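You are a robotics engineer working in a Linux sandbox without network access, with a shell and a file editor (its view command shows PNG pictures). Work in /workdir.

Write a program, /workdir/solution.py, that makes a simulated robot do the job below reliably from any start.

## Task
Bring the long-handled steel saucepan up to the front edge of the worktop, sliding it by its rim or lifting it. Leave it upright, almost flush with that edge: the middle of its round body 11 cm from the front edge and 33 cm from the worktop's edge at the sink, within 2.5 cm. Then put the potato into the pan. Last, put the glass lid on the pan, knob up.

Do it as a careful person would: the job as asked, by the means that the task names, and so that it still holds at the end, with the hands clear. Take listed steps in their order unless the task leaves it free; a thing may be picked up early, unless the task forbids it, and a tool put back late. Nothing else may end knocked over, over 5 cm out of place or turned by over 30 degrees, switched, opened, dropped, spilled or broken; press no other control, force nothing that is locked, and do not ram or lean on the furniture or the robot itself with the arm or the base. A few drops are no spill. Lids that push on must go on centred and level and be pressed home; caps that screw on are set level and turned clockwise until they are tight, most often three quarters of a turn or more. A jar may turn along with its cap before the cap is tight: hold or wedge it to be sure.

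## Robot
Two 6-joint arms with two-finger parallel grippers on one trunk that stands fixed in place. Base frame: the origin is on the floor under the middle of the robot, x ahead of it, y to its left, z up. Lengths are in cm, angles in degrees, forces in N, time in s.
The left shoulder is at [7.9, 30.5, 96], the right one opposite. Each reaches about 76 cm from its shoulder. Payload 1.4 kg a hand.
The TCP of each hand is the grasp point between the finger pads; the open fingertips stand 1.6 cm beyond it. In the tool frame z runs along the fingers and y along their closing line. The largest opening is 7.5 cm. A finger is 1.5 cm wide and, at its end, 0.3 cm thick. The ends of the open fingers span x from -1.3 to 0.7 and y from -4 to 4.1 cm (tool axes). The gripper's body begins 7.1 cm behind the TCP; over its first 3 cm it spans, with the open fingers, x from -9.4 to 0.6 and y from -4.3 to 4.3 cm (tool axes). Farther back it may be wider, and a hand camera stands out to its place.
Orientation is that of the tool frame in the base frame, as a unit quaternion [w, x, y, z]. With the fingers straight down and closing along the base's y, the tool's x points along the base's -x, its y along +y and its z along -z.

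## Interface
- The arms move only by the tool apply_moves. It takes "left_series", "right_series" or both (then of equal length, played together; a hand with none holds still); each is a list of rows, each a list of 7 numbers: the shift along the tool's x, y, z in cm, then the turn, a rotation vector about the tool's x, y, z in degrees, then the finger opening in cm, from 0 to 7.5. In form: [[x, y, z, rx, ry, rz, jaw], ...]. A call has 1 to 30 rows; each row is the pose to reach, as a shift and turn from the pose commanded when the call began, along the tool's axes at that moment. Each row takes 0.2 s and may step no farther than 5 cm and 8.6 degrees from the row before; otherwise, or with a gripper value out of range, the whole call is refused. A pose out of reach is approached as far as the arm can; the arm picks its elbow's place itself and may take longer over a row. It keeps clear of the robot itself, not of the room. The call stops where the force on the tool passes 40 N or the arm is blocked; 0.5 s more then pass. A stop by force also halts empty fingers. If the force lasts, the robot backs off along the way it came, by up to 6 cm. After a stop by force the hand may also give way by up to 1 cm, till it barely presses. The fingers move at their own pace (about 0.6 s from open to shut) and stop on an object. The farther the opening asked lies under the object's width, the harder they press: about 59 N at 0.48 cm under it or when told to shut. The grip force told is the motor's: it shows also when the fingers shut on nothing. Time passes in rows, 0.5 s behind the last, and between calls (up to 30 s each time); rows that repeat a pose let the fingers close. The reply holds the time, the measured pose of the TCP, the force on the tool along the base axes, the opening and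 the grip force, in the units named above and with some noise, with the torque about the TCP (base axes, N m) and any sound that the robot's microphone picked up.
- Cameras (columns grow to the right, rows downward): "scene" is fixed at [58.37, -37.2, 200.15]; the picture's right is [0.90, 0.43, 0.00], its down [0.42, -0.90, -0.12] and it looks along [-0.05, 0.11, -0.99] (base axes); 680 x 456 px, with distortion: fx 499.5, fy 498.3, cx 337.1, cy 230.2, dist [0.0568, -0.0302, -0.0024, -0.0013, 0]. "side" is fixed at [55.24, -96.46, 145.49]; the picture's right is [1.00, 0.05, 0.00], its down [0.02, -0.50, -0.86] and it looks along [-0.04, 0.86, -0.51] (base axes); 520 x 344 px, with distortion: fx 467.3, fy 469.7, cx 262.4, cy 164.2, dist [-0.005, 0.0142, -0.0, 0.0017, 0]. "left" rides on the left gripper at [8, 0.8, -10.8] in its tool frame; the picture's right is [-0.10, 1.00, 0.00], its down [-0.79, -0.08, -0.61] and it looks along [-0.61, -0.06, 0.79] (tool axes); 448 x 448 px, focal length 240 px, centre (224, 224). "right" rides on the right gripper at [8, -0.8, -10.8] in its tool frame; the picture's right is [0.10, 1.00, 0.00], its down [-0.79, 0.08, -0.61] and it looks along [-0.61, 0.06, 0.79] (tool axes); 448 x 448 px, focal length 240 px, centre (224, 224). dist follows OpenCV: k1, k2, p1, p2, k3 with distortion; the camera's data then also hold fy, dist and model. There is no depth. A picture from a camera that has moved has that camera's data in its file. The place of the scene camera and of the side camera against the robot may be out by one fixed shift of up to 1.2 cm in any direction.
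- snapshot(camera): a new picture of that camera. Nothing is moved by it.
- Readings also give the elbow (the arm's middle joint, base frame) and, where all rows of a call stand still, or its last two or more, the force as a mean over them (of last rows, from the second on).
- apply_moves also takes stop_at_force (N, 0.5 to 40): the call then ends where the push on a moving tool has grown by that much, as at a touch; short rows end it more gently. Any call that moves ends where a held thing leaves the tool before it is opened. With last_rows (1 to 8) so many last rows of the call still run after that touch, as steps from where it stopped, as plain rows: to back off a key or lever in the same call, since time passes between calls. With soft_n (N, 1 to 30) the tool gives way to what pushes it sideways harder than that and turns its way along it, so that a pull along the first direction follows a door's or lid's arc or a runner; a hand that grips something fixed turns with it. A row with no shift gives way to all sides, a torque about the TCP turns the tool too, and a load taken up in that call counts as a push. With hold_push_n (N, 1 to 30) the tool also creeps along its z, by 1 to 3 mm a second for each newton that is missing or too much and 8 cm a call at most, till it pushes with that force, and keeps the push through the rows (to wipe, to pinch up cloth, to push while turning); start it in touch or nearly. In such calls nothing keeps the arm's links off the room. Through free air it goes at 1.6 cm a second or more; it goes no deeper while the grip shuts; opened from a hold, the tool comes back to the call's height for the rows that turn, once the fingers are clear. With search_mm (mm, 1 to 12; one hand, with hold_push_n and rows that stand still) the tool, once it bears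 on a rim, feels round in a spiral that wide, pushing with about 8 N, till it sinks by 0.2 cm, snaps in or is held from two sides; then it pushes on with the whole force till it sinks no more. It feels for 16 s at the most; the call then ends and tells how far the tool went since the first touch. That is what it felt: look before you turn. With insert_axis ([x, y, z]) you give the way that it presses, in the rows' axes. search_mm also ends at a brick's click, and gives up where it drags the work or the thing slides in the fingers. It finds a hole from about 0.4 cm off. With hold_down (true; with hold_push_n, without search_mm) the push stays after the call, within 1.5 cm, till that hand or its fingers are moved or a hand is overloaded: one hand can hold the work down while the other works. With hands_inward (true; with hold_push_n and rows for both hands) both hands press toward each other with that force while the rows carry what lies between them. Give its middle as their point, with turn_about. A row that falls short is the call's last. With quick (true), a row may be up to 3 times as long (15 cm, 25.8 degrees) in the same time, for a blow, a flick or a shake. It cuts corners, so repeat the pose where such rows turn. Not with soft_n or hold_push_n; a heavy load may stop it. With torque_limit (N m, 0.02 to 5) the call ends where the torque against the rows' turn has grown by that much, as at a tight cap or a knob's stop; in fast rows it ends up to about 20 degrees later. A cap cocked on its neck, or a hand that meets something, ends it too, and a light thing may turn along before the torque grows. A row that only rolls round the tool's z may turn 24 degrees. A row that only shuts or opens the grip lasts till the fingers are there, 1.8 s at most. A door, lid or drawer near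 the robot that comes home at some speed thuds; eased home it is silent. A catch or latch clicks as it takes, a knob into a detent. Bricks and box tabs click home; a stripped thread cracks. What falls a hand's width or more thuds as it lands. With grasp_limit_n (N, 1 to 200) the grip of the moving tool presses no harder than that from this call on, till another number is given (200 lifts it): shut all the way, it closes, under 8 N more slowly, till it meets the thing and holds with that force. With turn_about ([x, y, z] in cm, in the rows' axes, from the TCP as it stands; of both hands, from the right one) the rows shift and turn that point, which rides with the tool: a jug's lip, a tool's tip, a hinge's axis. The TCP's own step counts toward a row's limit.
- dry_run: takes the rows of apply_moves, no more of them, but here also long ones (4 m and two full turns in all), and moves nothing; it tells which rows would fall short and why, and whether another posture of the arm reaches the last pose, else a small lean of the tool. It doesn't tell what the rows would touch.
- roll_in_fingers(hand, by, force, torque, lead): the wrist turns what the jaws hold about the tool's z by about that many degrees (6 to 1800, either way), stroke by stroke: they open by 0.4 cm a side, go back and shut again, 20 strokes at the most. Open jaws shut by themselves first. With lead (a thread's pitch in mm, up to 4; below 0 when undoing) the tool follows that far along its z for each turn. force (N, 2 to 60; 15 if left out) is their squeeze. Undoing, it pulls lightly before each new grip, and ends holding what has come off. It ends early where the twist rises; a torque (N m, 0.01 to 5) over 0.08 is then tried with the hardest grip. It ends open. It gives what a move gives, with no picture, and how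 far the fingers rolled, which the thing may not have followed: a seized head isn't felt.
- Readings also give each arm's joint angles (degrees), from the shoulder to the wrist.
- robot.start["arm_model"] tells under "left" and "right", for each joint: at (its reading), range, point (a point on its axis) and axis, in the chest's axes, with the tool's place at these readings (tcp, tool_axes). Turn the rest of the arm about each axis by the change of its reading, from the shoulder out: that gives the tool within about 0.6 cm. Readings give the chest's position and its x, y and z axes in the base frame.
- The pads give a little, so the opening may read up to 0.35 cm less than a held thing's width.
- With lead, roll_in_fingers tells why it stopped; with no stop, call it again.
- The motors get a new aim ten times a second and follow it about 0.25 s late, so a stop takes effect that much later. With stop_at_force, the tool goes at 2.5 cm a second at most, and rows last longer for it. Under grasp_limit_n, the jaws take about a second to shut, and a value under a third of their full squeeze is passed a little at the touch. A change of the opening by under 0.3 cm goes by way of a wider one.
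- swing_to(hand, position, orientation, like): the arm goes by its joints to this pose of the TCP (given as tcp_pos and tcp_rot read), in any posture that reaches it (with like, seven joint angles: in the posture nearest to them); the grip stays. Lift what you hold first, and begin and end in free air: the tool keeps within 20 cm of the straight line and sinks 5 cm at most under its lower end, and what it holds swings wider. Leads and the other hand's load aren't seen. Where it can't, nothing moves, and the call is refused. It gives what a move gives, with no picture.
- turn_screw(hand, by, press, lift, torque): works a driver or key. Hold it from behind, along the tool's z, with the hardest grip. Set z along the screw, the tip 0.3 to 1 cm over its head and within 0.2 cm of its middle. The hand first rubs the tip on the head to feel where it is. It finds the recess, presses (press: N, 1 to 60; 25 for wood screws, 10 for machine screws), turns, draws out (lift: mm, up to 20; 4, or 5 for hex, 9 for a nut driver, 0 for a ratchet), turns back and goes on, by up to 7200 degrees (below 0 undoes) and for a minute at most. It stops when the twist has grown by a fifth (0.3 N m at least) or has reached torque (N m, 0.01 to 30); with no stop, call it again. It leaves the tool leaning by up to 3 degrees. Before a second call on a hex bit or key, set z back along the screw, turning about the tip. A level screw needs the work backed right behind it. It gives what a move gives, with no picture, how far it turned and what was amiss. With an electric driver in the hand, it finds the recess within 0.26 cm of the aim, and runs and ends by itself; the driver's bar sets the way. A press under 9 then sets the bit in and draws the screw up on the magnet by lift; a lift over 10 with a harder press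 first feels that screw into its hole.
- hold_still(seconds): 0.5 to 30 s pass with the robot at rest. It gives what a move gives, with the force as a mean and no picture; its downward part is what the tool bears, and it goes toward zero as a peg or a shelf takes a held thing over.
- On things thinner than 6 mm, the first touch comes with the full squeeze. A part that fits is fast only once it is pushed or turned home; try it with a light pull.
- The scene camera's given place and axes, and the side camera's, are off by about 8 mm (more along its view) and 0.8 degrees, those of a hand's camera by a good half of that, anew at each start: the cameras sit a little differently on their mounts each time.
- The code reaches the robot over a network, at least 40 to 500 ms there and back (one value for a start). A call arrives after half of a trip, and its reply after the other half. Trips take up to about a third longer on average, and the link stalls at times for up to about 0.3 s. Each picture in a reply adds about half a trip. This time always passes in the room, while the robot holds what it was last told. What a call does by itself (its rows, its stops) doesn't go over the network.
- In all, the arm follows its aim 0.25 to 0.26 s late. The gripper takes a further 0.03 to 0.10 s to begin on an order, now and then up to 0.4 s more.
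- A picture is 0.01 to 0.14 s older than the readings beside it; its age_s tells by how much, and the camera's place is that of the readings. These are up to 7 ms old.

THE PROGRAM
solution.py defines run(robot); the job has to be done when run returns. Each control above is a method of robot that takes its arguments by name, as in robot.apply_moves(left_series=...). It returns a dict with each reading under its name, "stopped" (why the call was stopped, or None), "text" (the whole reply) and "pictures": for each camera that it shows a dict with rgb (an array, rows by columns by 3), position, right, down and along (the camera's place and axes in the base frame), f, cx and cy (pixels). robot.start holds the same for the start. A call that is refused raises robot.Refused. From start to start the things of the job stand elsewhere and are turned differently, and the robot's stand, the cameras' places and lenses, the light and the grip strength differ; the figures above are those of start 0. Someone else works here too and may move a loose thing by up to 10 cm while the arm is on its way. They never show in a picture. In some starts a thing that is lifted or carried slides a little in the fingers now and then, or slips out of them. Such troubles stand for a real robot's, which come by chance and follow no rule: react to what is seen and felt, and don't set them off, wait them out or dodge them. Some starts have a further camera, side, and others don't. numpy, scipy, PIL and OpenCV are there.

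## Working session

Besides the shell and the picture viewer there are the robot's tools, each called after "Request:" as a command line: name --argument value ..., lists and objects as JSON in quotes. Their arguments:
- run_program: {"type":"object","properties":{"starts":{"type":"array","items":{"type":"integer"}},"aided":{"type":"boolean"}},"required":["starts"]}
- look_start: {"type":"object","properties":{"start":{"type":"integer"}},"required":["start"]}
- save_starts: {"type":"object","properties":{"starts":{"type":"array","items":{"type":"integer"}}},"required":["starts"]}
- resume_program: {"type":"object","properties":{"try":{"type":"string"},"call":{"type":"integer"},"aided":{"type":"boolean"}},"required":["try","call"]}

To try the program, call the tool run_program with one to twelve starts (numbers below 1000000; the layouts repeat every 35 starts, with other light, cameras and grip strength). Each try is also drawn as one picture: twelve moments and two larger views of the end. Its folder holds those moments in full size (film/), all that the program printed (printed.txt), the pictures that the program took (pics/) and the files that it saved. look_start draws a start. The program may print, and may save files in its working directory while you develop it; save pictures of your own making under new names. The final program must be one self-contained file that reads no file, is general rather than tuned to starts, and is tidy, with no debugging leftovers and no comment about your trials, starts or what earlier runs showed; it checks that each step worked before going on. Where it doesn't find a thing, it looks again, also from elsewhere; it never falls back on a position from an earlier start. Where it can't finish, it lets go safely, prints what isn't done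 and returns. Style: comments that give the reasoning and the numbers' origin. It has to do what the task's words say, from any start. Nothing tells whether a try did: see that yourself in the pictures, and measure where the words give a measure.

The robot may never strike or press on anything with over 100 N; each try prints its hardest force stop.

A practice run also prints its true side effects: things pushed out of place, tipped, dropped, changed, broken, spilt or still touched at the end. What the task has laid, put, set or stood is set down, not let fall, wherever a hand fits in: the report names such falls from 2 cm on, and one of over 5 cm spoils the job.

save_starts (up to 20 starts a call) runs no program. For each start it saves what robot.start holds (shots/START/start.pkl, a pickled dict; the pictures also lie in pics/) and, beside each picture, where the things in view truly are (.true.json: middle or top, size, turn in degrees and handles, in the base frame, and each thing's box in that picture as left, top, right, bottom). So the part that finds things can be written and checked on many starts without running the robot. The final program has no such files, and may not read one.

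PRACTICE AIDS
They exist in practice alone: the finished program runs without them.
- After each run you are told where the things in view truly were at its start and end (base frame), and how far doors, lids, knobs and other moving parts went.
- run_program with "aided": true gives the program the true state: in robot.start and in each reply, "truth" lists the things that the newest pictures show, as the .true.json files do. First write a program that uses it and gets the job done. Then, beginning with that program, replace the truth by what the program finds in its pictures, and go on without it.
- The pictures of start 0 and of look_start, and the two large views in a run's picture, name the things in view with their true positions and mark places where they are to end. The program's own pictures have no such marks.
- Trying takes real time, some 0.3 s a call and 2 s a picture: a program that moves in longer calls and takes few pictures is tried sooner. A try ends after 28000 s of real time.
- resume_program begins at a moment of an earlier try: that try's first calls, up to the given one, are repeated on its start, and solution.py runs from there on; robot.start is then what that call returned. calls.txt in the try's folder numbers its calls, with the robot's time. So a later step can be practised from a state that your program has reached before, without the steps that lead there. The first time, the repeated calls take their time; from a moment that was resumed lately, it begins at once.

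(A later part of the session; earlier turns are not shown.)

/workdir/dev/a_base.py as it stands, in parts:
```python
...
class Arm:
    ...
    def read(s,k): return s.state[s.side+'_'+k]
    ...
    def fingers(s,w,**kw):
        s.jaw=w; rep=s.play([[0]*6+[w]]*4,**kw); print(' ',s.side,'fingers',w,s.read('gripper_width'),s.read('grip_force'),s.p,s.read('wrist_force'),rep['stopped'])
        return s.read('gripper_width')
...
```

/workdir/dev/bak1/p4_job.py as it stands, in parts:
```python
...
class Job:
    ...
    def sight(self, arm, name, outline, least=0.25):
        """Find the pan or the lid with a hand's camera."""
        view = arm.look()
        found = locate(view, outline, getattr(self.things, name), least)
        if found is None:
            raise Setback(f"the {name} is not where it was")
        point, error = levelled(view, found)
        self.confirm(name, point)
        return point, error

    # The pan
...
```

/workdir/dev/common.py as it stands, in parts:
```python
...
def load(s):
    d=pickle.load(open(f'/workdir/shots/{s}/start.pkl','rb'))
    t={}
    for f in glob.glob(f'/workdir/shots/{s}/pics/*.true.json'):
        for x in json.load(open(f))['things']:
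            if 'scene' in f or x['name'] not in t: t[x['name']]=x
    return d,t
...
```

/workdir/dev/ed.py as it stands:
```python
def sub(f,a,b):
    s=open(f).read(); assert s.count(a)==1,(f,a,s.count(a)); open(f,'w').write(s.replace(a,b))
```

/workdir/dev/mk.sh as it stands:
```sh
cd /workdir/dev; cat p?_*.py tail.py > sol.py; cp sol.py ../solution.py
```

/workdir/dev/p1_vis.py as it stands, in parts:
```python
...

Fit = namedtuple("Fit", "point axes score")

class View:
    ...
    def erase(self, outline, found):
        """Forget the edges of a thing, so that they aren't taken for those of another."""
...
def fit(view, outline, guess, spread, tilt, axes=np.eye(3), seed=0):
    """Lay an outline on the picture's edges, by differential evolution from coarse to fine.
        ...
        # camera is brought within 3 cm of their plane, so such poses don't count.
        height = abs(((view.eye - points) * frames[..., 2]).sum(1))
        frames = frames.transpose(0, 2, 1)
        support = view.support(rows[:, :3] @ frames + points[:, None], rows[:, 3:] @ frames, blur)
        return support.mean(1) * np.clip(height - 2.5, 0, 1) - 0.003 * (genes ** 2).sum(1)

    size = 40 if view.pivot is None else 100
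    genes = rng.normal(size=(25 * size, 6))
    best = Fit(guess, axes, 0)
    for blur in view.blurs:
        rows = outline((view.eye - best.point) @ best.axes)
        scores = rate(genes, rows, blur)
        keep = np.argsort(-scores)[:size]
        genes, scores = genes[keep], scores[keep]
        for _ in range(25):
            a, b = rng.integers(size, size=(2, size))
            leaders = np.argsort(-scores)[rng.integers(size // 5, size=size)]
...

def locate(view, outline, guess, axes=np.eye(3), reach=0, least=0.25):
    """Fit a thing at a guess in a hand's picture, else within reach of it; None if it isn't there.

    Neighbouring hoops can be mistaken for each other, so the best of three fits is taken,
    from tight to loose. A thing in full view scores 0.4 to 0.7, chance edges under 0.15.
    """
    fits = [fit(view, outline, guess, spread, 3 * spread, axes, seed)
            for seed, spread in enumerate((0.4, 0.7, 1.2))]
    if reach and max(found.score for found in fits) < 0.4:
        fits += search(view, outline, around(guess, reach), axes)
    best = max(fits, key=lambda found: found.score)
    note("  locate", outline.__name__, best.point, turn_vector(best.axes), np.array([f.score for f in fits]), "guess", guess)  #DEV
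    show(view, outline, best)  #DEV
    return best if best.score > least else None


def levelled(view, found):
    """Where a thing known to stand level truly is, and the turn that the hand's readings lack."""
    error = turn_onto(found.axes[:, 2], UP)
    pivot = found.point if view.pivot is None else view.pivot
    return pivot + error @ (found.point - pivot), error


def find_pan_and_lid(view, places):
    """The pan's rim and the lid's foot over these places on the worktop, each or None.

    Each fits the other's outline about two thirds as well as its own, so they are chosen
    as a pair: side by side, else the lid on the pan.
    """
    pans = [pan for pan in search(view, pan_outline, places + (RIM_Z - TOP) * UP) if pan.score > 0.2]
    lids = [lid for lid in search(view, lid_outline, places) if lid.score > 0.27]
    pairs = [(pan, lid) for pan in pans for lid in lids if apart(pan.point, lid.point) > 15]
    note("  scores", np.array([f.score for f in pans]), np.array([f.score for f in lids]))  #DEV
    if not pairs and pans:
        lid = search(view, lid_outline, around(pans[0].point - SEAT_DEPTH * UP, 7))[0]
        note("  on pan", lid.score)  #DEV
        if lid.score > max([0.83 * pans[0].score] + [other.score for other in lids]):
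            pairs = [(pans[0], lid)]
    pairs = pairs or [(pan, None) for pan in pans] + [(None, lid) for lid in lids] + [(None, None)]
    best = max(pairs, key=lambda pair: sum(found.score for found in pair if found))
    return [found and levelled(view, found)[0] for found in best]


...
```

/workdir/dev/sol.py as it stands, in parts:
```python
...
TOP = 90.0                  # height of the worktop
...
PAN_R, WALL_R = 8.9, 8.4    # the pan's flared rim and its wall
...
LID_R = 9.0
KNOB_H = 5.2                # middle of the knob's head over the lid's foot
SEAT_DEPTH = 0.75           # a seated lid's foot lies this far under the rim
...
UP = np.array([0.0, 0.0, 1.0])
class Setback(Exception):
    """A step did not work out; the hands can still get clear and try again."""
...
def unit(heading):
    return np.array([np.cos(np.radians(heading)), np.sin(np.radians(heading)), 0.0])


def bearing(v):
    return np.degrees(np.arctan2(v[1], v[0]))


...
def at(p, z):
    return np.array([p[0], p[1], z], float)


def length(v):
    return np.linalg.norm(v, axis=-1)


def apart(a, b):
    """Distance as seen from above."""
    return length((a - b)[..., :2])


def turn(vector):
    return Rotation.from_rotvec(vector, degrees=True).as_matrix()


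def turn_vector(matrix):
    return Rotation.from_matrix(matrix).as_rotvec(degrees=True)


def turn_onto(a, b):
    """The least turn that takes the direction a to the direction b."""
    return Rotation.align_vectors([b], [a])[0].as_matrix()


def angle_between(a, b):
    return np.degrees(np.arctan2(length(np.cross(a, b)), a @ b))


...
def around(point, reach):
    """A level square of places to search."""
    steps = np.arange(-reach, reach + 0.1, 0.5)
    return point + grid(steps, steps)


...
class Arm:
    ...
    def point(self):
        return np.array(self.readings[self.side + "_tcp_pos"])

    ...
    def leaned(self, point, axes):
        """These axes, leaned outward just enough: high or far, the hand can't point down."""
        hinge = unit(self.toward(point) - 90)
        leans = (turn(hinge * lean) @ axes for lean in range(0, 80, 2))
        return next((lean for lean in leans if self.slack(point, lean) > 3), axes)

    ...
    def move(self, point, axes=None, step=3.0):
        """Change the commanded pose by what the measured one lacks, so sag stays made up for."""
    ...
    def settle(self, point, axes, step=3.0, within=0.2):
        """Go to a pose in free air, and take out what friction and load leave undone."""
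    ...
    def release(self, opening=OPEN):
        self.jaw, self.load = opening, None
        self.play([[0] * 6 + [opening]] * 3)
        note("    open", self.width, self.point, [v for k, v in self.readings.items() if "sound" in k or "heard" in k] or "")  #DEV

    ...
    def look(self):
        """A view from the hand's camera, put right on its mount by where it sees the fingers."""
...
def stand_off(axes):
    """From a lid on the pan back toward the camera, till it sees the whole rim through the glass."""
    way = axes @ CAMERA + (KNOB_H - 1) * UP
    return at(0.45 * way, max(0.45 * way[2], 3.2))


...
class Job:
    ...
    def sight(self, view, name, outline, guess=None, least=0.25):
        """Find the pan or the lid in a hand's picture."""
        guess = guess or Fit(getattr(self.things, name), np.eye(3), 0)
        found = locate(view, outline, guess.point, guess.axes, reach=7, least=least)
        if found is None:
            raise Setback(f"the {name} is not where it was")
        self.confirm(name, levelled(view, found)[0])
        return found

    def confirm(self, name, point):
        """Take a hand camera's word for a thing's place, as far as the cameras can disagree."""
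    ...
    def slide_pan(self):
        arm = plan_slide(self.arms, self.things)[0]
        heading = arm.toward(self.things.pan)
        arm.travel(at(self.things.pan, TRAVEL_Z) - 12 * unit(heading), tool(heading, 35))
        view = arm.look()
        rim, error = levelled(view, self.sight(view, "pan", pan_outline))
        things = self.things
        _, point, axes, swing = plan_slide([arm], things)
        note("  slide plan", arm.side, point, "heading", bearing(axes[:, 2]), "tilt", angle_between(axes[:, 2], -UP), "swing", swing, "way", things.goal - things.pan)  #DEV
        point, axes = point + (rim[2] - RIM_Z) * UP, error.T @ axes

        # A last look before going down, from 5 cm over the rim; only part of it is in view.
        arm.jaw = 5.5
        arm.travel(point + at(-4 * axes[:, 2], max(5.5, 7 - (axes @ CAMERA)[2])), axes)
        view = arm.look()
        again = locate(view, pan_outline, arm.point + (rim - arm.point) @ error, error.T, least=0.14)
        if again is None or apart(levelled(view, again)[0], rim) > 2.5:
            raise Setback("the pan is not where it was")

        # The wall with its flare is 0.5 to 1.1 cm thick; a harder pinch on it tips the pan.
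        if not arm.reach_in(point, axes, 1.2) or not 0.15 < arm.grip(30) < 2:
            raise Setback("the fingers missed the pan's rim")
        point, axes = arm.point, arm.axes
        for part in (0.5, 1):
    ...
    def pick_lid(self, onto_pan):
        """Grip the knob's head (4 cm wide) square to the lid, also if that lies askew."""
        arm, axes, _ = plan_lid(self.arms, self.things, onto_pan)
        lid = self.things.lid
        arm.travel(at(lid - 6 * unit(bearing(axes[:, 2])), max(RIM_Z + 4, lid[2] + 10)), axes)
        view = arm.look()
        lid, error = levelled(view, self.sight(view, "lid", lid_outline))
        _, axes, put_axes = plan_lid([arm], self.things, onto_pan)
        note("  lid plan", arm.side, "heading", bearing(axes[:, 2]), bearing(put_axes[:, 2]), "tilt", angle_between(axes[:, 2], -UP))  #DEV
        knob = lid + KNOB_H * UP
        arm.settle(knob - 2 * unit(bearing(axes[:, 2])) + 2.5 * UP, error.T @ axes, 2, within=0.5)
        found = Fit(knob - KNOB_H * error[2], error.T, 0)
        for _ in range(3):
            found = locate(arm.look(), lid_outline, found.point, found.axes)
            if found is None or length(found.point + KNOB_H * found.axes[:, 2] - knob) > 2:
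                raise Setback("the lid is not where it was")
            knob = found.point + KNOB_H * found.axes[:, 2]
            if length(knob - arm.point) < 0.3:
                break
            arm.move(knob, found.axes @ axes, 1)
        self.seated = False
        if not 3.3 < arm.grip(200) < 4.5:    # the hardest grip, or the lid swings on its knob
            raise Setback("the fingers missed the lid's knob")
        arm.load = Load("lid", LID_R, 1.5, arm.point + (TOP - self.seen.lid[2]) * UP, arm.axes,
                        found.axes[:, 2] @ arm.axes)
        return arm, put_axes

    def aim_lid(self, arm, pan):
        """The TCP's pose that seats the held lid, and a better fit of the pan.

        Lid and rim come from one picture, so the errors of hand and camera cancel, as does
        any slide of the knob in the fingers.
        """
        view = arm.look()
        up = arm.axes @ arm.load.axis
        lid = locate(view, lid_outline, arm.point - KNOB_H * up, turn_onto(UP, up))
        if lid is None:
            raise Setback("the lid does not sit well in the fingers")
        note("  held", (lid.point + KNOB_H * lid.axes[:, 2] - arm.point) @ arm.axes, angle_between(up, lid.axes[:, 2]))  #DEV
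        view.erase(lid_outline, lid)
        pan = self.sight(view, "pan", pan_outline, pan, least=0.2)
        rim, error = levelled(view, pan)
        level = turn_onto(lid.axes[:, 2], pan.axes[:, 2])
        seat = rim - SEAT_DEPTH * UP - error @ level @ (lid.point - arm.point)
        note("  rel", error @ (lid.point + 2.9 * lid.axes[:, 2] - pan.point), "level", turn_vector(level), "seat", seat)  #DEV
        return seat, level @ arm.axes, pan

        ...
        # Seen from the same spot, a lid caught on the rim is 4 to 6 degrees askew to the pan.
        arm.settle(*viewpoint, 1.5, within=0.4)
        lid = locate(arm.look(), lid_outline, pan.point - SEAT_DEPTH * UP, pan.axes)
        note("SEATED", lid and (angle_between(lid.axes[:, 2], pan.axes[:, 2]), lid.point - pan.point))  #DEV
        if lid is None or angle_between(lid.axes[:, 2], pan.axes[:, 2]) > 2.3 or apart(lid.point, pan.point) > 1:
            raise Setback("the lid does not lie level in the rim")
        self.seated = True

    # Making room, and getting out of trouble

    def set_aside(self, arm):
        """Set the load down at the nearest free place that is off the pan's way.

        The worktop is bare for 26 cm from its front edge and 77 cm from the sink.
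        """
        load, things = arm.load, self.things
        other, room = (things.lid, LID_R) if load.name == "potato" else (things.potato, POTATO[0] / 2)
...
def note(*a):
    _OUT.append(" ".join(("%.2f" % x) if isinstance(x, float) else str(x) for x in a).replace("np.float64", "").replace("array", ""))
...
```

```bash
cd /workdir/dev; mkdir -p bak2; cp p?_*.py tail.py bak2/; python3 - <<'E'
from ed import sub
sub('p1_vis.py','''def locate(view, outline, guess, axes=np.eye(3), reach=0, least=0.25):''','''def locate(view, outline, guess, reach=0, least=0.25):''')
sub('p1_vis.py','fits = [fit(view, outline, guess, spread, 3 * spread, axes, seed)','fits = [fit(view, outline, guess.point, spread, 3 * spread, guess.axes, seed)')
sub('p1_vis.py','around(guess, reach), axes)','around(guess.point, reach), guess.axes)')
sub('p1_vis.py','"guess", guess)  #DEV','"guess", guess.point)  #DEV')
sub('p1_vis.py','''def find_pan_and_lid(''','''def expected(view, point, error):
    """The reverse: how a level thing at this point appears to a hand with that error."""
    return Fit(view.pivot + (point - view.pivot) @ error, error.T)


def find_pan_and_lid(''')
sub('p1_vis.py','Fit = namedtuple("Fit", "point axes score")','Fit = namedtuple("Fit", "point axes score", defaults=[np.eye(3), 0])')
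sub('p1_vis.py','best = Fit(guess, axes, 0)','best = Fit(guess, axes)')
sub('p4_job.py','''        guess = guess or Fit(getattr(self.things, name), np.eye(3), 0)
        found = locate(view, outline, guess.point, guess.axes, reach=7, least=least)
''','''        found = locate(view, outline, guess or Fit(getattr(self.things, name)), 7, least)
''')
sub('p4_job.py','''        """Find the pan or the lid in a hand's picture."""''','''        """Find the pan or the lid in a hand's picture: its place, and the hand's error."""''')
sub('p4_job.py','''        self.confirm(name, levelled(view, found)[0])
        return found
''','''        point, error = levelled(view, found)
        self.confirm(name, point)
        return point, error
''')
sub('p4_job.py','''        view = arm.look()
        rim, error = levelled(view, self.sight(view, "pan", pan_outline))
''','''        rim, error = self.sight(arm.look(), "pan", pan_outline)
''')
sub('p4_job.py','''again = locate(view, pan_outline, arm.point + (rim - arm.point) @ error, error.T, least=0.14)''','''again = locate(view, pan_outline, expected(view, rim, error), least=0.14)''')
sub('p4_job.py','''        view = arm.look()
        rim, error = levelled(view, self.sight(view, "pan", pan_outline, least=0.2))
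''','''        rim, error = self.sight(arm.look(), "pan", pan_outline, least=0.2)
''')
sub('p4_job.py','''        view = arm.look()
        lid, error = levelled(view, self.sight(view, "lid", lid_outline))
''','''        lid, error = self.sight(arm.look(), "lid", lid_outline)
''')
sub('p4_job.py','found = Fit(knob - KNOB_H * error[2], error.T, 0)','found = Fit(knob - KNOB_H * error[2], error.T)')
sub('p4_job.py','found = locate(arm.look(), lid_outline, found.point, found.axes)','found = locate(arm.look(), lid_outline, found)')
s=open('p4_job.py').read()
a=s.index('    def aim_lid('); b=s.index('    # Making room')
s=s[:a]+'''    def aim_lid(self, arm, rim, error, close=False):
        """The TCP's pose that seats the held lid, with the rim and the hand's error seen anew.

        Lid and rim come from one picture, so the errors of hand and camera cancel, as does
        any slide of the knob in the fingers. Only a misread heading stays, as level circles
        don't show it; it puts the lid up to 0.6 cm to one side. From close over the pan,
        where the lid hides most of the rim, just that is measured.
        """
        view = arm.look()
        up = arm.axes @ arm.load.axis
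        lid = locate(view, lid_outline, Fit(arm.point - KNOB_H * up, turn_onto(UP, up)))
        if lid is None:
            raise Setback("the lid does not sit well in the fingers")
        note("  held", (lid.point + KNOB_H * lid.axes[:, 2] - arm.point) @ arm.axes, angle_between(up, lid.axes[:, 2]))  #DEV
        view.erase(lid_outline, lid)
        pan = expected(view, rim, error)
        if close:
            found, side = fit(view, pan_outline, pan.point, [0.15, 0.15, 0.05], 0.1, pan.axes), arm.axes[:, 1]
            note("  close", side @ (found.point - pan.point), float(found.score))  #DEV
            if found.score > 0.15:
                rim = rim + side * (side @ (found.point - pan.point))
        else:
            rim, error = self.sight(view, "pan", pan_outline, pan, least=0.2)
        level = turn_onto(lid.axes[:, 2], error[2])
        seat = rim - SEAT_DEPTH * UP - error @ level @ (lid.point - arm.point)
        note("  rel", arm.point + error @ (lid.point + 2.9 * lid.axes[:, 2] - arm.point) - rim, "level", turn_vector(level), "seat", seat)  #DEV
        return seat, level @ arm.axes, rim, error

    def put_lid(self):
        arm, axes = self.pick_lid(True)
        grip, things, start = arm.load, self.things, arm.point
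        axes = turn(UP * (bearing(axes[:, 2]) - bearing(grip.axes[:, 2]))) @ grip.axes

        # The grip has told how far the hand's height and tilt are misread: up to 3 cm and 7 degrees.
        rim, error = things.pan + (grip.point[2] - TOP - KNOB_H) * UP, turn_onto(axes @ grip.axis, UP)
        post = rim + (KNOB_H - SEAT_DEPTH) * UP + stand_off(axes)

        arm.settle(start + 2 * UP, grip.axes, 1, within=0.7)
        if not things.covered:    # come up 3 cm clear of the pan's flared rim
            start += unit(bearing(start - things.pan)) * max(0, PAN_R + LID_R + 3 - apart(start, things.pan))
        high = at(start, post[2] + 1.5)    # with room for the lid to tilt, if the hand has to lean
        arm.settle(high, arm.leaned(high, grip.axes), 2, within=0.7)
        for _ in range(4):
            arm.settle(post, axes, 2, within=0.4)
            seat, axes, rim, error = self.aim_lid(arm, rim, error)
            post = seat + stand_off(axes)
            if length(turn_vector(axes @ arm.axes.T)) < 2 and length(post - arm.point) < 1:
                break
        viewpoint = arm.point, arm.axes
        arm.settle(seat + 2 * UP, axes, 1.5, within=0.3)
        seat, axes, *_ = self.aim_lid(arm, rim, error, close=True)

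        # The rim's flare centres the lid from 0.4 cm off; the last step presses it home.
        arm.settle(seat + 1.8 * UP, axes, 1.5, within=0.15)
        for height in (0.6, -0.1, -0.3):
            arm.move(seat + height * UP, axes, 0.5)
        arm.look()  #DEV
        arm.release()

        # Seen from the same spot, a lid caught on the rim is 4 to 6 degrees askew to the pan.
        arm.settle(*viewpoint, 1.5, within=0.4)
        view = arm.look()
        home = expected(view, rim - SEAT_DEPTH * UP, error)
        lid = locate(view, lid_outline, home)
        note("SEATED", lid and (angle_between(lid.axes[:, 2], home.axes[:, 2]), lid.point - home.point))  #DEV
        if lid is None or angle_between(lid.axes[:, 2], home.axes[:, 2]) > 2.3 or apart(lid.point, home.point) > 1:
            raise Setback("the lid does not lie level in the rim")
        self.seated = True

'''+s[b:]
open('p4_job.py','w').write(s)
E
sh mk.sh; python3 -c "import sol"; grep -n "locate(\|sight(" p4_job.py; python3 -m pyflakes sol.py 2>&1 | head; grep -h SEATED /workdir/runs/012*/notes.txt /workdir/runs/008*/notes.txt
```

```text
78:    def sight(self, view, name, outline, guess=None, least=0.25):
80:        found = locate(view, outline, guess or Fit(getattr(self.things, name)), 7, least)
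102:        rim, error = self.sight(arm.look(), "pan", pan_outline)
112:        again = locate(view, pan_outline, expected(view, rim, error), least=0.14)
161:        rim, error = self.sight(arm.look(), "pan", pan_outline, least=0.2)
186:        lid, error = self.sight(arm.look(), "lid", lid_outline)
193:            found = locate(arm.look(), lid_outline, found)
217:        lid = locate(view, lid_outline, Fit(arm.point - KNOB_H * up, turn_onto(UP, up)))
229:            rim, error = self.sight(view, "pan", pan_outline, pan, least=0.2)
270:        lid = locate(view, lid_outline, home)
python3.13: No module named pyflakes
SEATED ((0.24501089884288846), ([ 0.16, -0.11, -0.85]))
SEATED ((1.1416950706351232), ([-0.13,  0.13, -0.79]))
SEATED ((1.6605888409945435), ([ 0.05,  0.15, -0.8 ]))
SEATED ((0.31567228497396016), ([ 0.11, -0.07, -0.84]))
SEATED ((4.470592660222876), ([ 0.12, -0.74, -0.41]))
SEATED ((3.3211536004453746), ([ 0.15, -0.8 , -0.46]))
SEATED ((0.48803806340562605), ([-0.05, -0.16, -0.77]))
SEATED ((0.49770397197393723), ([-0.05, -0.13, -0.82]))
SEATED ((0.970010679978346), ([ 0.02, -0.03, -0.82]))
SEATED ((0.06940884473635085), ([ 0.02, -0.02, -0.87]))
SEATED ((0.7291699843005396), ([ 0.07, -0.03, -0.93]))
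SEATED ((0.33230664360982615), ([ 0.04, -0.19, -0.77]))
SEATED ((0.7120883058960977), ([-0.1 ,  0.01, -0.83]))
SEATED ((0.24620756773733646), ([-0.15, -0.  , -0.74]))
SEATED ((0.2741259843026464), ([-0.01, -0.15, -0.77]))
SEATED ((0.058502160364369345), ([-0.04,  0.02, -0.84]))
SEATED ((0.758134542972987), ([-0.01, -0.15, -0.8 ]))
SEATED ((0.6940649477700654), ([ 0.05, -0.01, -0.76]))
SEATED ((0.5755806934324011), ([-0.11, -0.07, -0.76]))
SEATED ((0.2637214809070052), ([-0.04, -0.01, -0.76]))
SEATED ((0.26492834192279385), ([ 0.19,  0.23, -0.82]))
SEATED ((1.0378854704722016), ([-0.07, -0.02, -0.78]))
SEATED ((0.14060482977664696), ([ 0.04, -0.15, -0.77]))
SEATED ((0.7437293204021413), ([-0.04,  0.13, -0.76]))
```

```bash
cd /workdir/dev; python3 - <<'E'
from ed import sub
sub('p4_job.py','''        # Seen from the same spot, a lid caught on the rim is 4 to 6 degrees askew to the pan.
''','''        # A lid caught on the rim lies 4 degrees askew, 0.8 cm aside and 0.3 cm high. Seen from
        # the same spot as the pan, these three signs add up to 3, and to about 1 at most otherwise.
''')
sub('p4_job.py','''        if lid is None or angle_between(lid.axes[:, 2], home.axes[:, 2]) > 2.3 or apart(lid.point, home.point) > 1:
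''','''        if lid is None or (angle_between(lid.axes[:, 2], home.axes[:, 2]) / 4 + apart(lid.point, home.point) / 0.8
                           + (lid.point - home.point)[2] / 0.3) > 1.7:
''')
E
sh mk.sh; python3 -c "import sol"
```

```text
(no output)
```

Request:
run_program --starts '[124,133,134,135,136,137,138,139,148,153,158,161]' --aided true

```text
start 124: the program ran to its end; ended at 134 s after 91 calls; force stops 0; side effects: none; picture: runs/013_start124/film.png
truly, at the start (base frame, cm): saucepan middle [67.5, -15.8, 94.9], turned -90.0 degrees; long worktop top [47.0, 42.0, 90.0], turned -90.0 degrees; potato middle [51.5, -25.7, 92.6], turned -140.0 degrees; saucepan lid middle [48.7, 22.7, 92.9], turned -94.0 degrees; dishwasher start button middle [35.4, -23.6, 79.1], slid to -0.0 (shut 0.0, open 0.2); bottle brush middle [63.5, 30.0, 93.2], turned -92.0 degrees; cutlery drawer middle [53.2, 60.5, 72.7], slid to 0.0 (shut 0.0, open 46.0); dish brush middle [70.5, 27.0, 92.0], turned -86.0 degrees
truly, at the end (base frame, cm): saucepan middle [51.4, -2.6, 94.9], turned -26.0 degrees; long worktop top [47.0, 42.0, 90.0], turned -90.0 degrees; potato middle [44.1, 1.8, 93.1], turned -134.0 degrees; saucepan lid middle [43.8, 1.1, 101.5], turned -121.0 degrees
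truly, parts that move: dishwasher start button slides from 0 (shut) to 2 (open) mm: -0 at the start, -0 to -0 on the way, -0 at the end; cutlery drawer slides from 0 (shut) to 460 (open) mm: 0 at the start, 0 to 0 on the way, 0 at the end; dishwasher program dial turns from 0 (shut) to 240 (open) degrees: 0 at the start, 0 to 0 on the way, 0 at the end; dishwasher door turns from 0 (shut) to 88 (open) degrees: -0 at the start, -0 to -0 on the way, -0 at the end
Done: the pan stands at the front edge, with the potato in it and the lid on.

start 133: the program ran to its end; ended at 144 s after 84 calls; force stops 0; side effects: none; picture: runs/013_start133/film.png
truly, at the start (base frame, cm): saucepan middle [60.2, -8.8, 94.9], turned -90.0 degrees; long worktop top [47.0, 42.0, 90.0], turned -90.0 degrees; potato middle [40.3, -23.5, 92.6], turned 32.0 degrees; saucepan lid middle [47.8, 22.4, 92.9], turned 175.0 degrees; dishwasher start button middle [35.4, -23.6, 79.1], slid to -0.0 (shut 0.0, open 0.2); bottle brush middle [63.5, 30.0, 93.2], turned -92.0 degrees; cutlery drawer middle [53.2, 60.5, 72.7], slid to 0.0 (shut 0.0, open 46.0); dish brush middle [70.5, 27.0, 92.0], turned -86.0 degrees
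truly, at the end (base frame, cm): saucepan middle [48.7, -6.9, 94.9], turned -45.0 degrees; long worktop top [47.0, 42.0, 90.0], turned -90.0 degrees; potato middle [43.0, -0.9, 93.1], turned 43.0 degrees; saucepan lid middle [42.8, -1.1, 101.5], turned 146.0 degrees
truly, parts that move: dishwasher start button slides from 0 (shut) to 2 (open) mm: -0 at the start, -0 to -0 on the way, -0 at the end; cutlery drawer slides from 0 (shut) to 460 (open) mm: 0 at the start, 0 to 0 on the way, 0 at the end; dishwasher program dial turns from 0 (shut) to 240 (open) degrees: 0 at the start, 0 to 0 on the way, 0 at the end
Done: the pan stands at the front edge, with the potato in it and the lid on.

start 134: the program ran to its end; ended at 134 s after 86 calls; force stops 0; side effects: none; picture: runs/013_start134/film.png
truly, at the start (base frame, cm): saucepan middle [65.9, -14.4, 94.9], turned -90.0 degrees; long worktop top [47.0, 42.0, 90.0], turned -90.0 degrees; potato middle [49.3, -24.7, 92.6], turned -84.0 degrees; saucepan lid middle [50.0, 23.0, 92.9], turned -90.0 degrees; dishwasher start button middle [35.4, -23.6, 79.1], slid to -0.0 (shut 0.0, open 0.2); bottle brush middle [63.5, 30.0, 93.2], turned -92.0 degrees; cutlery drawer middle [53.2, 60.5, 72.7], slid to 0.0 (shut 0.0, open 46.0); dish brush middle [70.5, 27.0, 92.0], turned -86.0 degrees
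truly, at the end (base frame, cm): saucepan middle [49.9, -5.5, 94.9], turned -44.0 degrees; long worktop top [47.0, 42.0, 90.0], turned -90.0 degrees; potato middle [44.9, 0.7, 93.1], turned 41.0 degrees; saucepan lid middle [43.8, 0.3, 101.5], turned -119.0 degrees
truly, parts that move: dishwasher start button slides from 0 (shut) to 2 (open) mm: -0 at the start, -0 to -0 on the way, -0 at the end; cutlery drawer slides from 0 (shut) to 460 (open) mm: 0 at the start, 0 to 0 on the way, 0 at the end; dishwasher program dial turns from 0 (shut) to 240 (open) degrees: 0 at the start, 0 to 0 on the way, 0 at the end
Done: the pan stands at the front edge, with the potato in it and the lid on.

start 135: the program ran to its end; ended at 175 s after 110 calls; force stops 0; side effects: none; picture: runs/013_start135/film.png
truly, at the start (base frame, cm): saucepan middle [70.7, -26.0, 94.9], turned -90.0 degrees; long worktop top [47.0, 32.0, 90.0], turned -90.0 degrees; potato middle [43.2, -34.1, 92.6], turned 88.0 degrees; saucepan lid middle [48.8, 11.9, 92.9], turned -6.0 degrees; dishwasher start button middle [35.4, -33.5, 79.1], slid to -0.0 (shut 0.0, open 0.2); cutlery drawer middle [53.2, 50.5, 72.7], slid to 0.0 (shut 0.0, open 46.0); bottle brush middle [63.5, 20.0, 93.2], turned -92.0 degrees
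truly, at the end (base frame, cm): saucepan middle [49.8, -15.2, 94.9], turned -40.0 degrees; long worktop top [47.0, 32.0, 90.0], turned -90.0 degrees; potato middle [43.9, -10.1, 93.1], turned -150.0 degrees; saucepan lid middle [43.4, -9.9, 101.5], turned -37.0 degrees
truly, parts that move: dishwasher start button slides from 0 (shut) to 2 (open) mm: -0 at the start, -0 to -0 on the way, -0 at the end; cutlery drawer slides from 0 (shut) to 460 (open) mm: 0 at the start, 0 to 0 on the way, 0 at the end; dishwasher program dial turns from 0 (shut) to 240 (open) degrees: 0 at the start, 0 to 0 on the way, 0 at the end
Looking again: the lid slipped out of the fingers
Done: the pan stands at the front edge, with the potato in it and the lid on.

start 136: the program ran to its end; ended at 141 s after 80 calls; force stops 0; side effects: none; picture: runs/013_start136/film.png
truly, at the start (base frame, cm): saucepan middle [62.2, -7.7, 94.9], turned -90.0 degrees; long worktop top [42.0, 47.0, 90.0], turned -90.0 degrees; potato middle [35.3, -24.6, 92.6], turned 149.0 degrees; saucepan lid middle [43.4, 29.5, 92.9], turned -179.0 degrees; colander tray middle [55.5, -65.5, 85.2], turned -90.0 degrees; bottle brush middle [58.5, 35.0, 93.2], turned -92.0 degrees; waste cover middle [62.2, -64.2, 67.6], turned -90.0 degrees; dishwasher power button middle [30.4, 15.0, 79.1], slid to -0.0 (shut 0.0, open 0.2); dishwasher program dial middle [29.5, 9.3, 79.7], turned to 0.0 degrees (shut 0.0, open 240.0); cutlery drawer middle [48.2, 65.5, 72.7], slid to 0.0 (shut 0.0, open 46.0)
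truly, at the end (base frame, cm): saucepan middle [42.9, -1.5, 94.9], turned -56.0 degrees; long worktop top [42.0, 47.0, 90.0], turned -90.0 degrees; potato middle [38.5, 6.2, 93.1], turned -131.0 degrees; saucepan lid middle [38.3, 5.3, 101.6], turned 140.0 degrees; bottle brush middle [58.5, 35.0, 93.2], turned -92.0 degrees; colander tray middle [55.5, -65.5, 85.2], turned -90.0 degrees
truly, parts that move: dishwasher power button slides from 0 (shut) to 2 (open) mm: -0 at the start, -0 to -0 on the way, -0 at the end; dishwasher program dial turns from 0 (shut) to 240 (open) degrees: 0 at the start, 0 to 0 on the way, 0 at the end; cutlery drawer slides from 0 (shut) to 460 (open) mm: 0 at the start, 0 to 0 on the way, 0 at the end; tap spout turns from 0 (shut) to 50 (open) degrees: 0 at the start, 0 to 0 on the way, 0 at the end
Done: the pan stands at the front edge, with the potato in it and the lid on.

start 137: the program ran to its end; ended at 164 s after 116 calls; force stops 0; side effects: none; picture: runs/013_start137/film.png
truly, at the start (base frame, cm): saucepan middle [64.7, -30.7, 94.9], turned -90.0 degrees; potato middle [46.0, -34.3, 92.6], turned 37.0 degrees; saucepan lid middle [53.7, 5.1, 92.9], turned 87.0 degrees; dishwasher start button middle [40.4, -33.5, 79.1], slid to -0.0 (shut 0.0, open 0.2); dishwasher program dial middle [39.5, -5.7, 79.7], turned to 0.0 degrees (shut 0.0, open 240.0); dishwasher power button middle [40.4, 0.0, 79.1], slid to -0.0 (shut 0.0, open 0.2); cutlery drawer middle [58.2, 50.5, 72.7], slid to 0.0 (shut 0.0, open 46.0); bottle brush middle [68.5, 20.0, 93.2], turned -92.0 degrees
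truly, at the end (base frame, cm): saucepan middle [54.4, -17.1, 94.9], turned -58.0 degrees; potato middle [49.9, -10.2, 93.1], turned 27.0 degrees; saucepan lid middle [50.1, -10.1, 101.6], turned 75.0 degrees
truly, parts that move: dishwasher start button slides from 0 (shut) to 2 (open) mm: -0 at the start, -0 to -0 on the way, -0 at the end; dishwasher program dial turns from 0 (shut) to 240 (open) degrees: 0 at the start, 0 to 0 on the way, 0 at the end; dishwasher power button slides from 0 (shut) to 2 (open) mm: -0 at the start, -0 to -0 on the way, -0 at the end; cutlery drawer slides from 0 (shut) to 460 (open) mm: 0 at the start, 0 to 0 on the way, 0 at the end
Done: the pan stands at the front edge, with the potato in it and the lid on.

start 138: the program ran to its end; ended at 166 s after 87 calls; force stops 0; side effects: none; picture: runs/013_start138/film.png
truly, at the start (base frame, cm): saucepan middle [68.7, -21.2, 94.9], turned -90.0 degrees; long worktop top [52.0, 37.0, 90.0], turned -90.0 degrees; potato middle [49.5, -33.0, 92.6], turned -17.0 degrees; saucepan lid middle [54.1, 15.2, 92.9], turned -90.0 degrees; dishwasher start button middle [40.4, -28.5, 79.1], slid to -0.0 (shut 0.0, open 0.2); dishwasher power button middle [40.4, 5.1, 79.1], slid to -0.0 (shut 0.0, open 0.2); dishwasher program dial middle [39.5, -0.7, 79.7], turned to 0.0 degrees (shut 0.0, open 240.0); bottle brush middle [68.5, 25.0, 93.2], turned -92.0 degrees; cutlery drawer middle [58.2, 55.5, 72.7], slid to 0.0 (shut 0.0, open 46.0)
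truly, at the end (base frame, cm): saucepan middle [54.2, -10.8, 94.9], turned -45.0 degrees; long worktop top [52.0, 37.0, 90.0], turned -90.0 degrees; potato middle [48.8, -4.7, 93.1], turned 39.0 degrees; saucepan lid middle [48.5, -4.9, 101.5], turned -113.0 degrees
truly, parts that move: dishwasher start button slides from 0 (shut) to 2 (open) mm: -0 at the start, -0 to -0 on the way, -0 at the end; dishwasher power button slides from 0 (shut) to 2 (open) mm: -0 at the start, -0 to -0 on the way, -0 at the end; dishwasher program dial turns from 0 (shut) to 240 (open) degrees: 0 at the start, 0 to 0 on the way, 0 at the end; cutlery drawer slides from 0 (shut) to 460 (open) mm: 0 at the start, 0 to 0 on the way, 0 at the end
Done: the pan stands at the front edge, with the potato in it and the lid on.

start 139: the program ran to its end; ended at 183 s after 108 calls; force stops 0; side effects: none; picture: runs/013_start139/film.png
truly, at the start (base frame, cm): saucepan middle [68.3, -20.5, 94.9], turned -90.0 degrees; potato middle [44.8, -28.3, 92.6], turned 27.0 degrees; saucepan lid middle [48.2, 15.9, 92.9], turned -94.0 degrees; dishwasher start button middle [35.4, -23.6, 79.1], slid to -0.0 (shut 0.0, open 0.2); bottle brush middle [63.5, 30.0, 93.2], turned -92.0 degrees; cutlery drawer middle [53.2, 60.5, 72.7], slid to 0.0 (shut 0.0, open 46.0); dish brush middle [70.5, 27.0, 92.0], turned -86.0 degrees
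truly, at the end (base frame, cm): saucepan middle [48.2, -6.3, 94.9], turned -57.0 degrees; potato middle [43.3, 0.8, 93.1], turned 43.0 degrees; saucepan lid middle [43.7, 0.8, 101.5], turned -113.0 degrees
truly, parts that move: dishwasher start button slides from 0 (shut) to 2 (open) mm: -0 at the start, -0 to -0 on the way, -0 at the end; cutlery drawer slides from 0 (shut) to 460 (open) mm: 0 at the start, 0 to 0 on the way, 0 at the end; dishwasher program dial turns from 0 (shut) to 240 (open) degrees: 0 at the start, 0 to 0 on the way, 0 at the end
Done: the pan stands at the front edge, with the potato in it and the lid on.

start 148: the program ran to its end; ended at 130 s after 85 calls; force stops 0; side effects: none; picture: runs/013_start148/film.png
truly, at the start (base frame, cm): saucepan middle [72.8, -14.6, 94.9], turned -90.0 degrees; long worktop top [52.0, 47.0, 90.0], turned -90.0 degrees; potato middle [52.9, -21.7, 92.6], turned 175.0 degrees; saucepan lid middle [55.0, 28.0, 92.9], turned -90.0 degrees; dishwasher power button middle [40.4, 15.1, 79.1], slid to -0.0 (shut 0.0, open 0.2); dishwasher program dial middle [39.5, 9.3, 79.7], turned to 0.0 degrees (shut 0.0, open 240.0); bottle brush middle [68.5, 35.0, 93.2], turned -92.0 degrees
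truly, at the end (base frame, cm): saucepan middle [54.4, -1.0, 94.9], turned -48.0 degrees; potato middle [49.5, 5.9, 93.1], turned -137.0 degrees; saucepan lid middle [49.0, 5.3, 101.6], turned -114.0 degrees
truly, parts that move: dishwasher power button slides from 0 (shut) to 2 (open) mm: -0 at the start, -0 to -0 on the way, -0 at the end; dishwasher program dial turns from 0 (shut) to 240 (open) degrees: 0 at the start, 0 to 0 on the way, 0 at the end; dishwasher start button slides from 0 (shut) to 2 (open) mm: -0 at the start, -0 to -0 on the way, -0 at the end
Done: the pan stands at the front edge, with the potato in it and the lid on.

start 153: the program ran to its end; ended at 189 s after 104 calls; force stops 0; side effects: none; picture: runs/013_start153/film.png
truly, at the start (base frame, cm): saucepan middle [67.3, -15.0, 94.9], turned -90.0 degrees; long worktop top [47.0, 42.0, 90.0], turned -90.0 degrees; potato middle [50.2, -26.8, 92.6], turned -62.0 degrees; saucepan lid middle [48.6, 14.1, 92.9], turned 172.0 degrees; dishwasher start button middle [35.4, -23.6, 79.1], slid to -0.0 (shut 0.0, open 0.2); dishwasher program dial middle [34.5, 4.3, 79.7], turned to 0.0 degrees (shut 0.0, open 240.0); bottle brush middle [63.5, 30.0, 93.2], turned -92.0 degrees; cutlery drawer middle [53.2, 60.5, 72.7], slid to 0.0 (shut 0.0, open 46.0); dish brush middle [70.5, 27.0, 92.0], turned -86.0 degrees
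truly, at the end (base frame, cm): saucepan middle [48.2, -7.2, 94.9], turned -50.0 degrees; long worktop top [47.0, 42.0, 90.0], turned -90.0 degrees; potato middle [42.4, -2.0, 93.1], turned 41.0 degrees; saucepan lid middle [42.8, -0.7, 101.6], turned 147.0 degrees
truly, parts that move: dishwasher start button slides from 0 (shut) to 2 (open) mm: -0 at the start, -0 to -0 on the way, -0 at the end; dishwasher program dial turns from 0 (shut) to 240 (open) degrees: 0 at the start, 0 to 0 on the way, 0 at the end; cutlery drawer slides from 0 (shut) to 460 (open) mm: 0 at the start, 0 to 0 on the way, 0 at the end
Looking again: the lid is not where it was
Done: the pan stands at the front edge, with the potato in it and the lid on.

start 158: the program ran to its end; ended at 201 s after 129 calls; force stops 0; side effects: none; picture: runs/013_start158/film.png
truly, at the start (base frame, cm): saucepan middle [73.3, -28.8, 94.9], turned -90.0 degrees; long worktop top [52.0, 27.0, 90.0], turned -90.0 degrees; potato middle [51.9, -36.8, 92.6], turned -178.0 degrees; saucepan lid middle [53.9, 4.4, 92.9], turned 4.0 degrees; dishwasher program dial middle [39.5, -10.8, 79.7], turned to 0.0 degrees (shut 0.0, open 240.0); dishwasher power button middle [40.4, -5.0, 79.1], slid to -0.0 (shut 0.0, open 0.2); cutlery drawer middle [58.2, 45.5, 72.7], slid to 0.0 (shut 0.0, open 46.0); bottle brush middle [68.5, 15.0, 93.2], turned -92.0 degrees
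truly, at the end (base frame, cm): saucepan middle [57.7, -19.7, 94.9], turned -28.0 degrees; long worktop top [52.0, 27.0, 90.0], turned -90.0 degrees; potato middle [50.9, -15.5, 93.1], turned -154.0 degrees; saucepan lid middle [50.4, -15.9, 101.5], turned -14.0 degrees
truly, parts that move: dishwasher program dial turns from 0 (shut) to 240 (open) degrees: 0 at the start, 0 to 0 on the way, 0 at the end; dishwasher power button slides from 0 (shut) to 2 (open) mm: -0 at the start, -0 to -0 on the way, -0 at the end; cutlery drawer slides from 0 (shut) to 460 (open) mm: 0 at the start, 0 to 0 on the way, 0 at the end
Looking again: the pan has been moved
Done: the pan stands at the front edge, with the potato in it and the lid on.

start 161: the program ran to its end; ended at 201 s after 110 calls; force stops 0; side effects: none; picture: runs/013_start161/film.png
truly, at the start (base frame, cm): saucepan middle [68.9, -11.8, 94.9], turned -90.0 degrees; long worktop top [52.0, 47.0, 90.0], turned -90.0 degrees; potato middle [49.4, -22.6, 92.6], turned 178.0 degrees; saucepan lid middle [53.0, 22.7, 92.9], turned 78.0 degrees; dishwasher power button middle [40.4, 15.1, 79.1], slid to -0.0 (shut 0.0, open 0.2); dishwasher program dial middle [39.5, 9.3, 79.7], turned to 0.0 degrees (shut 0.0, open 240.0); bottle brush middle [68.5, 35.0, 93.2], turned -92.0 degrees
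truly, at the end (base frame, cm): saucepan middle [52.9, -2.7, 94.9], turned -59.0 degrees; long worktop top [52.0, 47.0, 90.0], turned -90.0 degrees; potato middle [48.8, 5.0, 93.1], turned -136.0 degrees; saucepan lid middle [48.5, 4.4, 101.5], turned 50.0 degrees
truly, parts that move: dishwasher power button slides from 0 (shut) to 2 (open) mm: -0 at the start, -0 to -0 on the way, -0 at the end; dishwasher program dial turns from 0 (shut) to 240 (open) degrees: 0 at the start, 0 to 0 on the way, 0 at the end; dishwasher start button slides from 0 (shut) to 2 (open) mm: -0 at the start, -0 to -0 on the way, -0 at the end
Looking again: the lid slipped out of the fingers
Done: the pan stands at the front edge, with the potato in it and the lid on.
```

```bash
cd /workdir/dev; for f in /workdir/runs/013*/notes.txt; do echo $(echo $f | cut -d/ -f4) $(grep -E "  close|SEATED" $f | tr '\n' ' '); done; grep -h -B1 "SETBACK.*slipped" /workdir/runs/0*/notes.txt | grep " to " | cut -c1-32,130-200; grep -h "  held" /workdir/runs/01[123]*/notes.txt | python3 -c "
import sys,re,numpy as np
A=np.array([[float(x) for x in re.findall(r'-?\d+\.\d*',l)] for l in sys.stdin]); print(len(A),abs(A[:,:3]).max(0)); print(np.sort(A[-30:,3]))"
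cat > w5.py <<'E'
from common import *
import glob,re,sys
import sol as S
R=[]
for f in sorted(glob.glob('/workdir/runs/'+sys.argv[1]+'/notes.txt')):
    L=open(f).read().split('\n'); P=pickle.load(open(f[:-9]+'log.pkl','rb')); E=[e for e in P if 'n' in e]
    n=int(f.split('start')[1].split('/')[0]); T=E[-1]['T']
    if not T: continue
    import json
    W=[t for g in glob.glob(f'/workdir/shots/*/pics/*.true.json') if int(g.split('/')[3])%35==n%35 for t in (lambda j: j if isinstance(j,list) else j.get('things',j.get('truth')))(json.load(open(g))) if t['name']=='long worktop']
    if not W: print(f,'no worktop'); continue
    top=np.array(W[0].get('top',W[0].get('centre'))); goal=top+[-3,-42,0]
    pan=np.array(T['saucepan']['centre'])-8.3*S.unit(T['saucepan']['yaw'])
    est=np.array(re.findall(r'\[(.*?)\]',[l for l in L if l.startswith('SURVEY')][-1])[-1].split(),float)
    R.append([S.apart(pan,goal),*(est-(pan-goal))[:2]])
R=np.array(R); print(len(R),np.sort(R[:,0]).round(1)); print(R[:,1:].mean(0),R[:,1:].std(0),abs(R[:,1:]).max(0))
E
python3 w5.py '01[123]*'
```

```text
013_start124 close 0.59 0.23 SEATED ((0.9662655053238159), ([-0.15, 0.14, -0.04]))
013_start133 close -0.15 0.19 SEATED ((2.187235305574955), ([-0.11, 0.12, -0.04]))
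013_start134 close -0.13 0.16 SEATED ((1.899407857727102), ([-0.21, 0.23, 0.08]))
013_start135 close 0.52 0.24 SEATED ((0.40903059143290327), ([-0.06, 0.02, -0.1 ]))
013_start136 close 0.04 0.15 SEATED ((1.936386414611507), ([-0.03, 0.21, 0.15]))
013_start137 close -0.26 0.27 SEATED ((0.797882564898007), ([-0.15, -0.27, -0.04]))
013_start138 close 0.28 0.33 SEATED ((0.24386649754058873), ([-0.02, 0.03, -0.11]))
013_start139 close -0.07 0.23 SEATED ((0.6185006097119761), ([-0.1 , 0.05, -0.08]))
013_start148 close -0.22 0.24 SEATED ((0.6952978320422483), ([-0.13, 0.05, 0.05]))
013_start153 close 0.05 0.25 SEATED ((1.2461105760079105), ([-0.17, 0.13, 0.02]))
013_start158 close 0.18 0.24 SEATED ((0.19296926510722434), ([-0.04, 0.04, -0.16]))
013_start161 close 0.00 0.20 SEATED ((1.1221976785734507), ([-0.21, 0.11, -0.04]))
    l to [ 45.28  48.6  109.89]  (left hand): the held thing left the tool; the commanded pose is now t
    l to [ 45.5   48.04 109.91] w 7 (left hand): the held thing left the tool; the commanded pose is no
    r to [ 45.37   7.75 109.18]  (right hand): the held thing left the tool; the commanded pose is now 
    l to [ 49.35  11.78 108.63] ow 6 (left hand): the held thing left the tool; the commanded pose is n
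    l to [ 54.13  24.31 108.62] w 7 (left hand): the held thing left the tool; the commanded pose is no
69 [0.9  0.15 0.79]
[0.07 0.07 0.08 0.1  0.12 0.12 0.12 0.13 0.15 0.17 0.18 0.19 0.26 0.27
 0.28 0.32 0.35 0.41 0.42 0.44 0.52 0.61 0.68 0.7  0.76 1.74 1.9  2.9
 2.93 2.95]
/workdir/runs/013_start138/notes.txt no worktop
35 [0.1 0.1 0.2 0.2 0.2 0.3 0.3 0.4 0.4 0.4 0.5 0.5 0.5 0.6 0.6 0.6 0.7 0.7 0.8 0.8 0.8 0.8 0.9 1.  1.  1.  1.  1.  1.1 1.2 1.2 1.4 1.6 1.6 1.8]
[-0.05  0.27] [0.2  0.39] [0.54 0.88]
```

```bash
cd /workdir/dev; cat > w6.py <<'E'
from common import *
import glob,re,sys,json
import sol as S
W={}
for g in glob.glob('/workdir/shots/*/pics/*.true.json'):
    j=json.load(open(g))
    for t in (j if isinstance(j,list) else j.get('things',j.get('truth'))):
        if t['name']=='long worktop': W[int(g.split('/')[3])%35]=np.array(t.get('top',t.get('centre')))+[-3,-42,0]
        if t['name']=='bottle brush': W.setdefault(int(g.split('/')[3])%35,np.array(t['centre'])+[-19.5,-30,0])
pickle.dump(W,open('goals.pkl','wb'))
R=[]
for f in sorted(glob.glob('/workdir/runs/'+sys.argv[1]+'/notes.txt')):
    L=open(f).read().split('\n'); n=int(f.split('start')[1].split('/')[0]); goal=W[n%35]; out=[]; step=''
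    for l in L:
        if l.startswith('#') and 'scene' in l: pan=np.array(re.findall(r'\[(.*?)\]',l)[0].split(),float)
        if l.startswith('STEP'): step=l[5:]
        if l.startswith('SETBACK'): step=''
        if l.startswith('SURVEY') and step in('slide_pan','put_potato','put_lid'):
            est=np.array(re.findall(r'\[(.*?)\]',l)[-1].split(),float); out+=[step[-3:],(pan-goal)[:2],(est-pan+goal)[:2]]; R.append([len(step),*(pan-goal)[:2],*(est-pan+goal)[:2]])
    if len(sys.argv)>2: print(n,*out)
R=np.array(R)
for k in (9,10,7): r=R[R[:,0]==k][:,1:]; print(k,len(r),r.mean(0),r.std(0),abs(r).max(0))
E
python3 w6.py '01[123]*'; python3 w6.py '013*' v
```

```text
9 41 [-0.2  -0.07 -0.14  0.24] [0.62 0.53 0.17 0.43] [1.5  1.07 0.53 0.97]
10 36 [-0.14 -0.07 -0.13  0.25] [0.64 0.55 0.16 0.39] [1.5  1.07 0.45 0.8 ]
7 35 [-0.17 -0.06 -0.04  0.24] [0.63 0.55 0.21 0.39] [1.5  1.07 0.54 0.88]
124 pan [-0.06  1.04] [-0.23  0.01] ato [-0.06  1.04] [-0.31  0.02] lid [-0.06  1.04] [-0.38  0.07]
133 pan [-1.17 -1.03] [0.   0.71] ato [-1.17 -1.03] [0.06 0.72] lid [-1.17 -1.03] [-0.06  0.68]
134 pan [-0.07  0.27] [-0.41  0.46] ato [-0.07  0.27] [-0.39  0.49] lid [-0.07  0.27] [-0.54  0.44]
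135 pan [-0.56  0.05] [-0.34  0.43] ato [-0.56  0.14] [-0.38  0.52] lid [-0.56  0.14] [-0.42  0.44]
136 pan [-0.74  0.38] [-0.01  0.22] ato [-0.74  0.38] [-0.01  0.22] lid [-0.74  0.38] [0.13 0.09]
137 pan [ 1.   -0.06] [ 0.08 -0.04] ato [ 1.   -0.06] [ 0.08 -0.04] lid [ 1.   -0.06] [ 0.28 -0.16]
138 pan [-0.57  0.17] [ 0.02 -0.19] ato [-0.57  0.17] [ 0.02 -0.19] lid [-0.67  0.07] [ 0.26 -0.22]
139 pan [-0.32  0.66] [-0.01  0.08] ato [-0.32  0.66] [-0.06  0.09] lid [-0.32  0.66] [0.03 0.1 ]
148 pan [-0.15  0.17] [-0.36 -0.18] ato [-0.15  0.17] [-0.29 -0.09] lid [-0.15  0.17] [-0.11 -0.21]
153 pan [-1.14 -0.84] [-0.08  0.26] ato [-1.14 -0.84] [-0.04  0.25] lid [-1.14 -0.84] [-0.25  0.29]
158 pan [-0.41 -0.13] [-0.23  0.33] pan [ 1.37 -0.8 ] [-0.21  0.26] ato [ 1.37 -0.8 ] [-0.19  0.24] lid [ 1.37 -0.8 ] [-0.08  0.23]
161 pan [-0.37 -0.59] [-0.29  0.62] ato [-0.37 -0.59] [-0.28  0.62] lid [-0.37 -0.59] [-0.25  0.72]
9 13 [-0.25 -0.05 -0.16  0.23] [0.7  0.59 0.16 0.27] [1.37 1.04 0.41 0.71]
10 12 [-0.23 -0.04 -0.15  0.24] [0.73 0.62 0.17 0.28] [1.37 1.04 0.39 0.72]
7 12 [-0.24 -0.05 -0.12  0.21] [0.73 0.61 0.25 0.31] [1.37 1.04 0.54 0.72]
```

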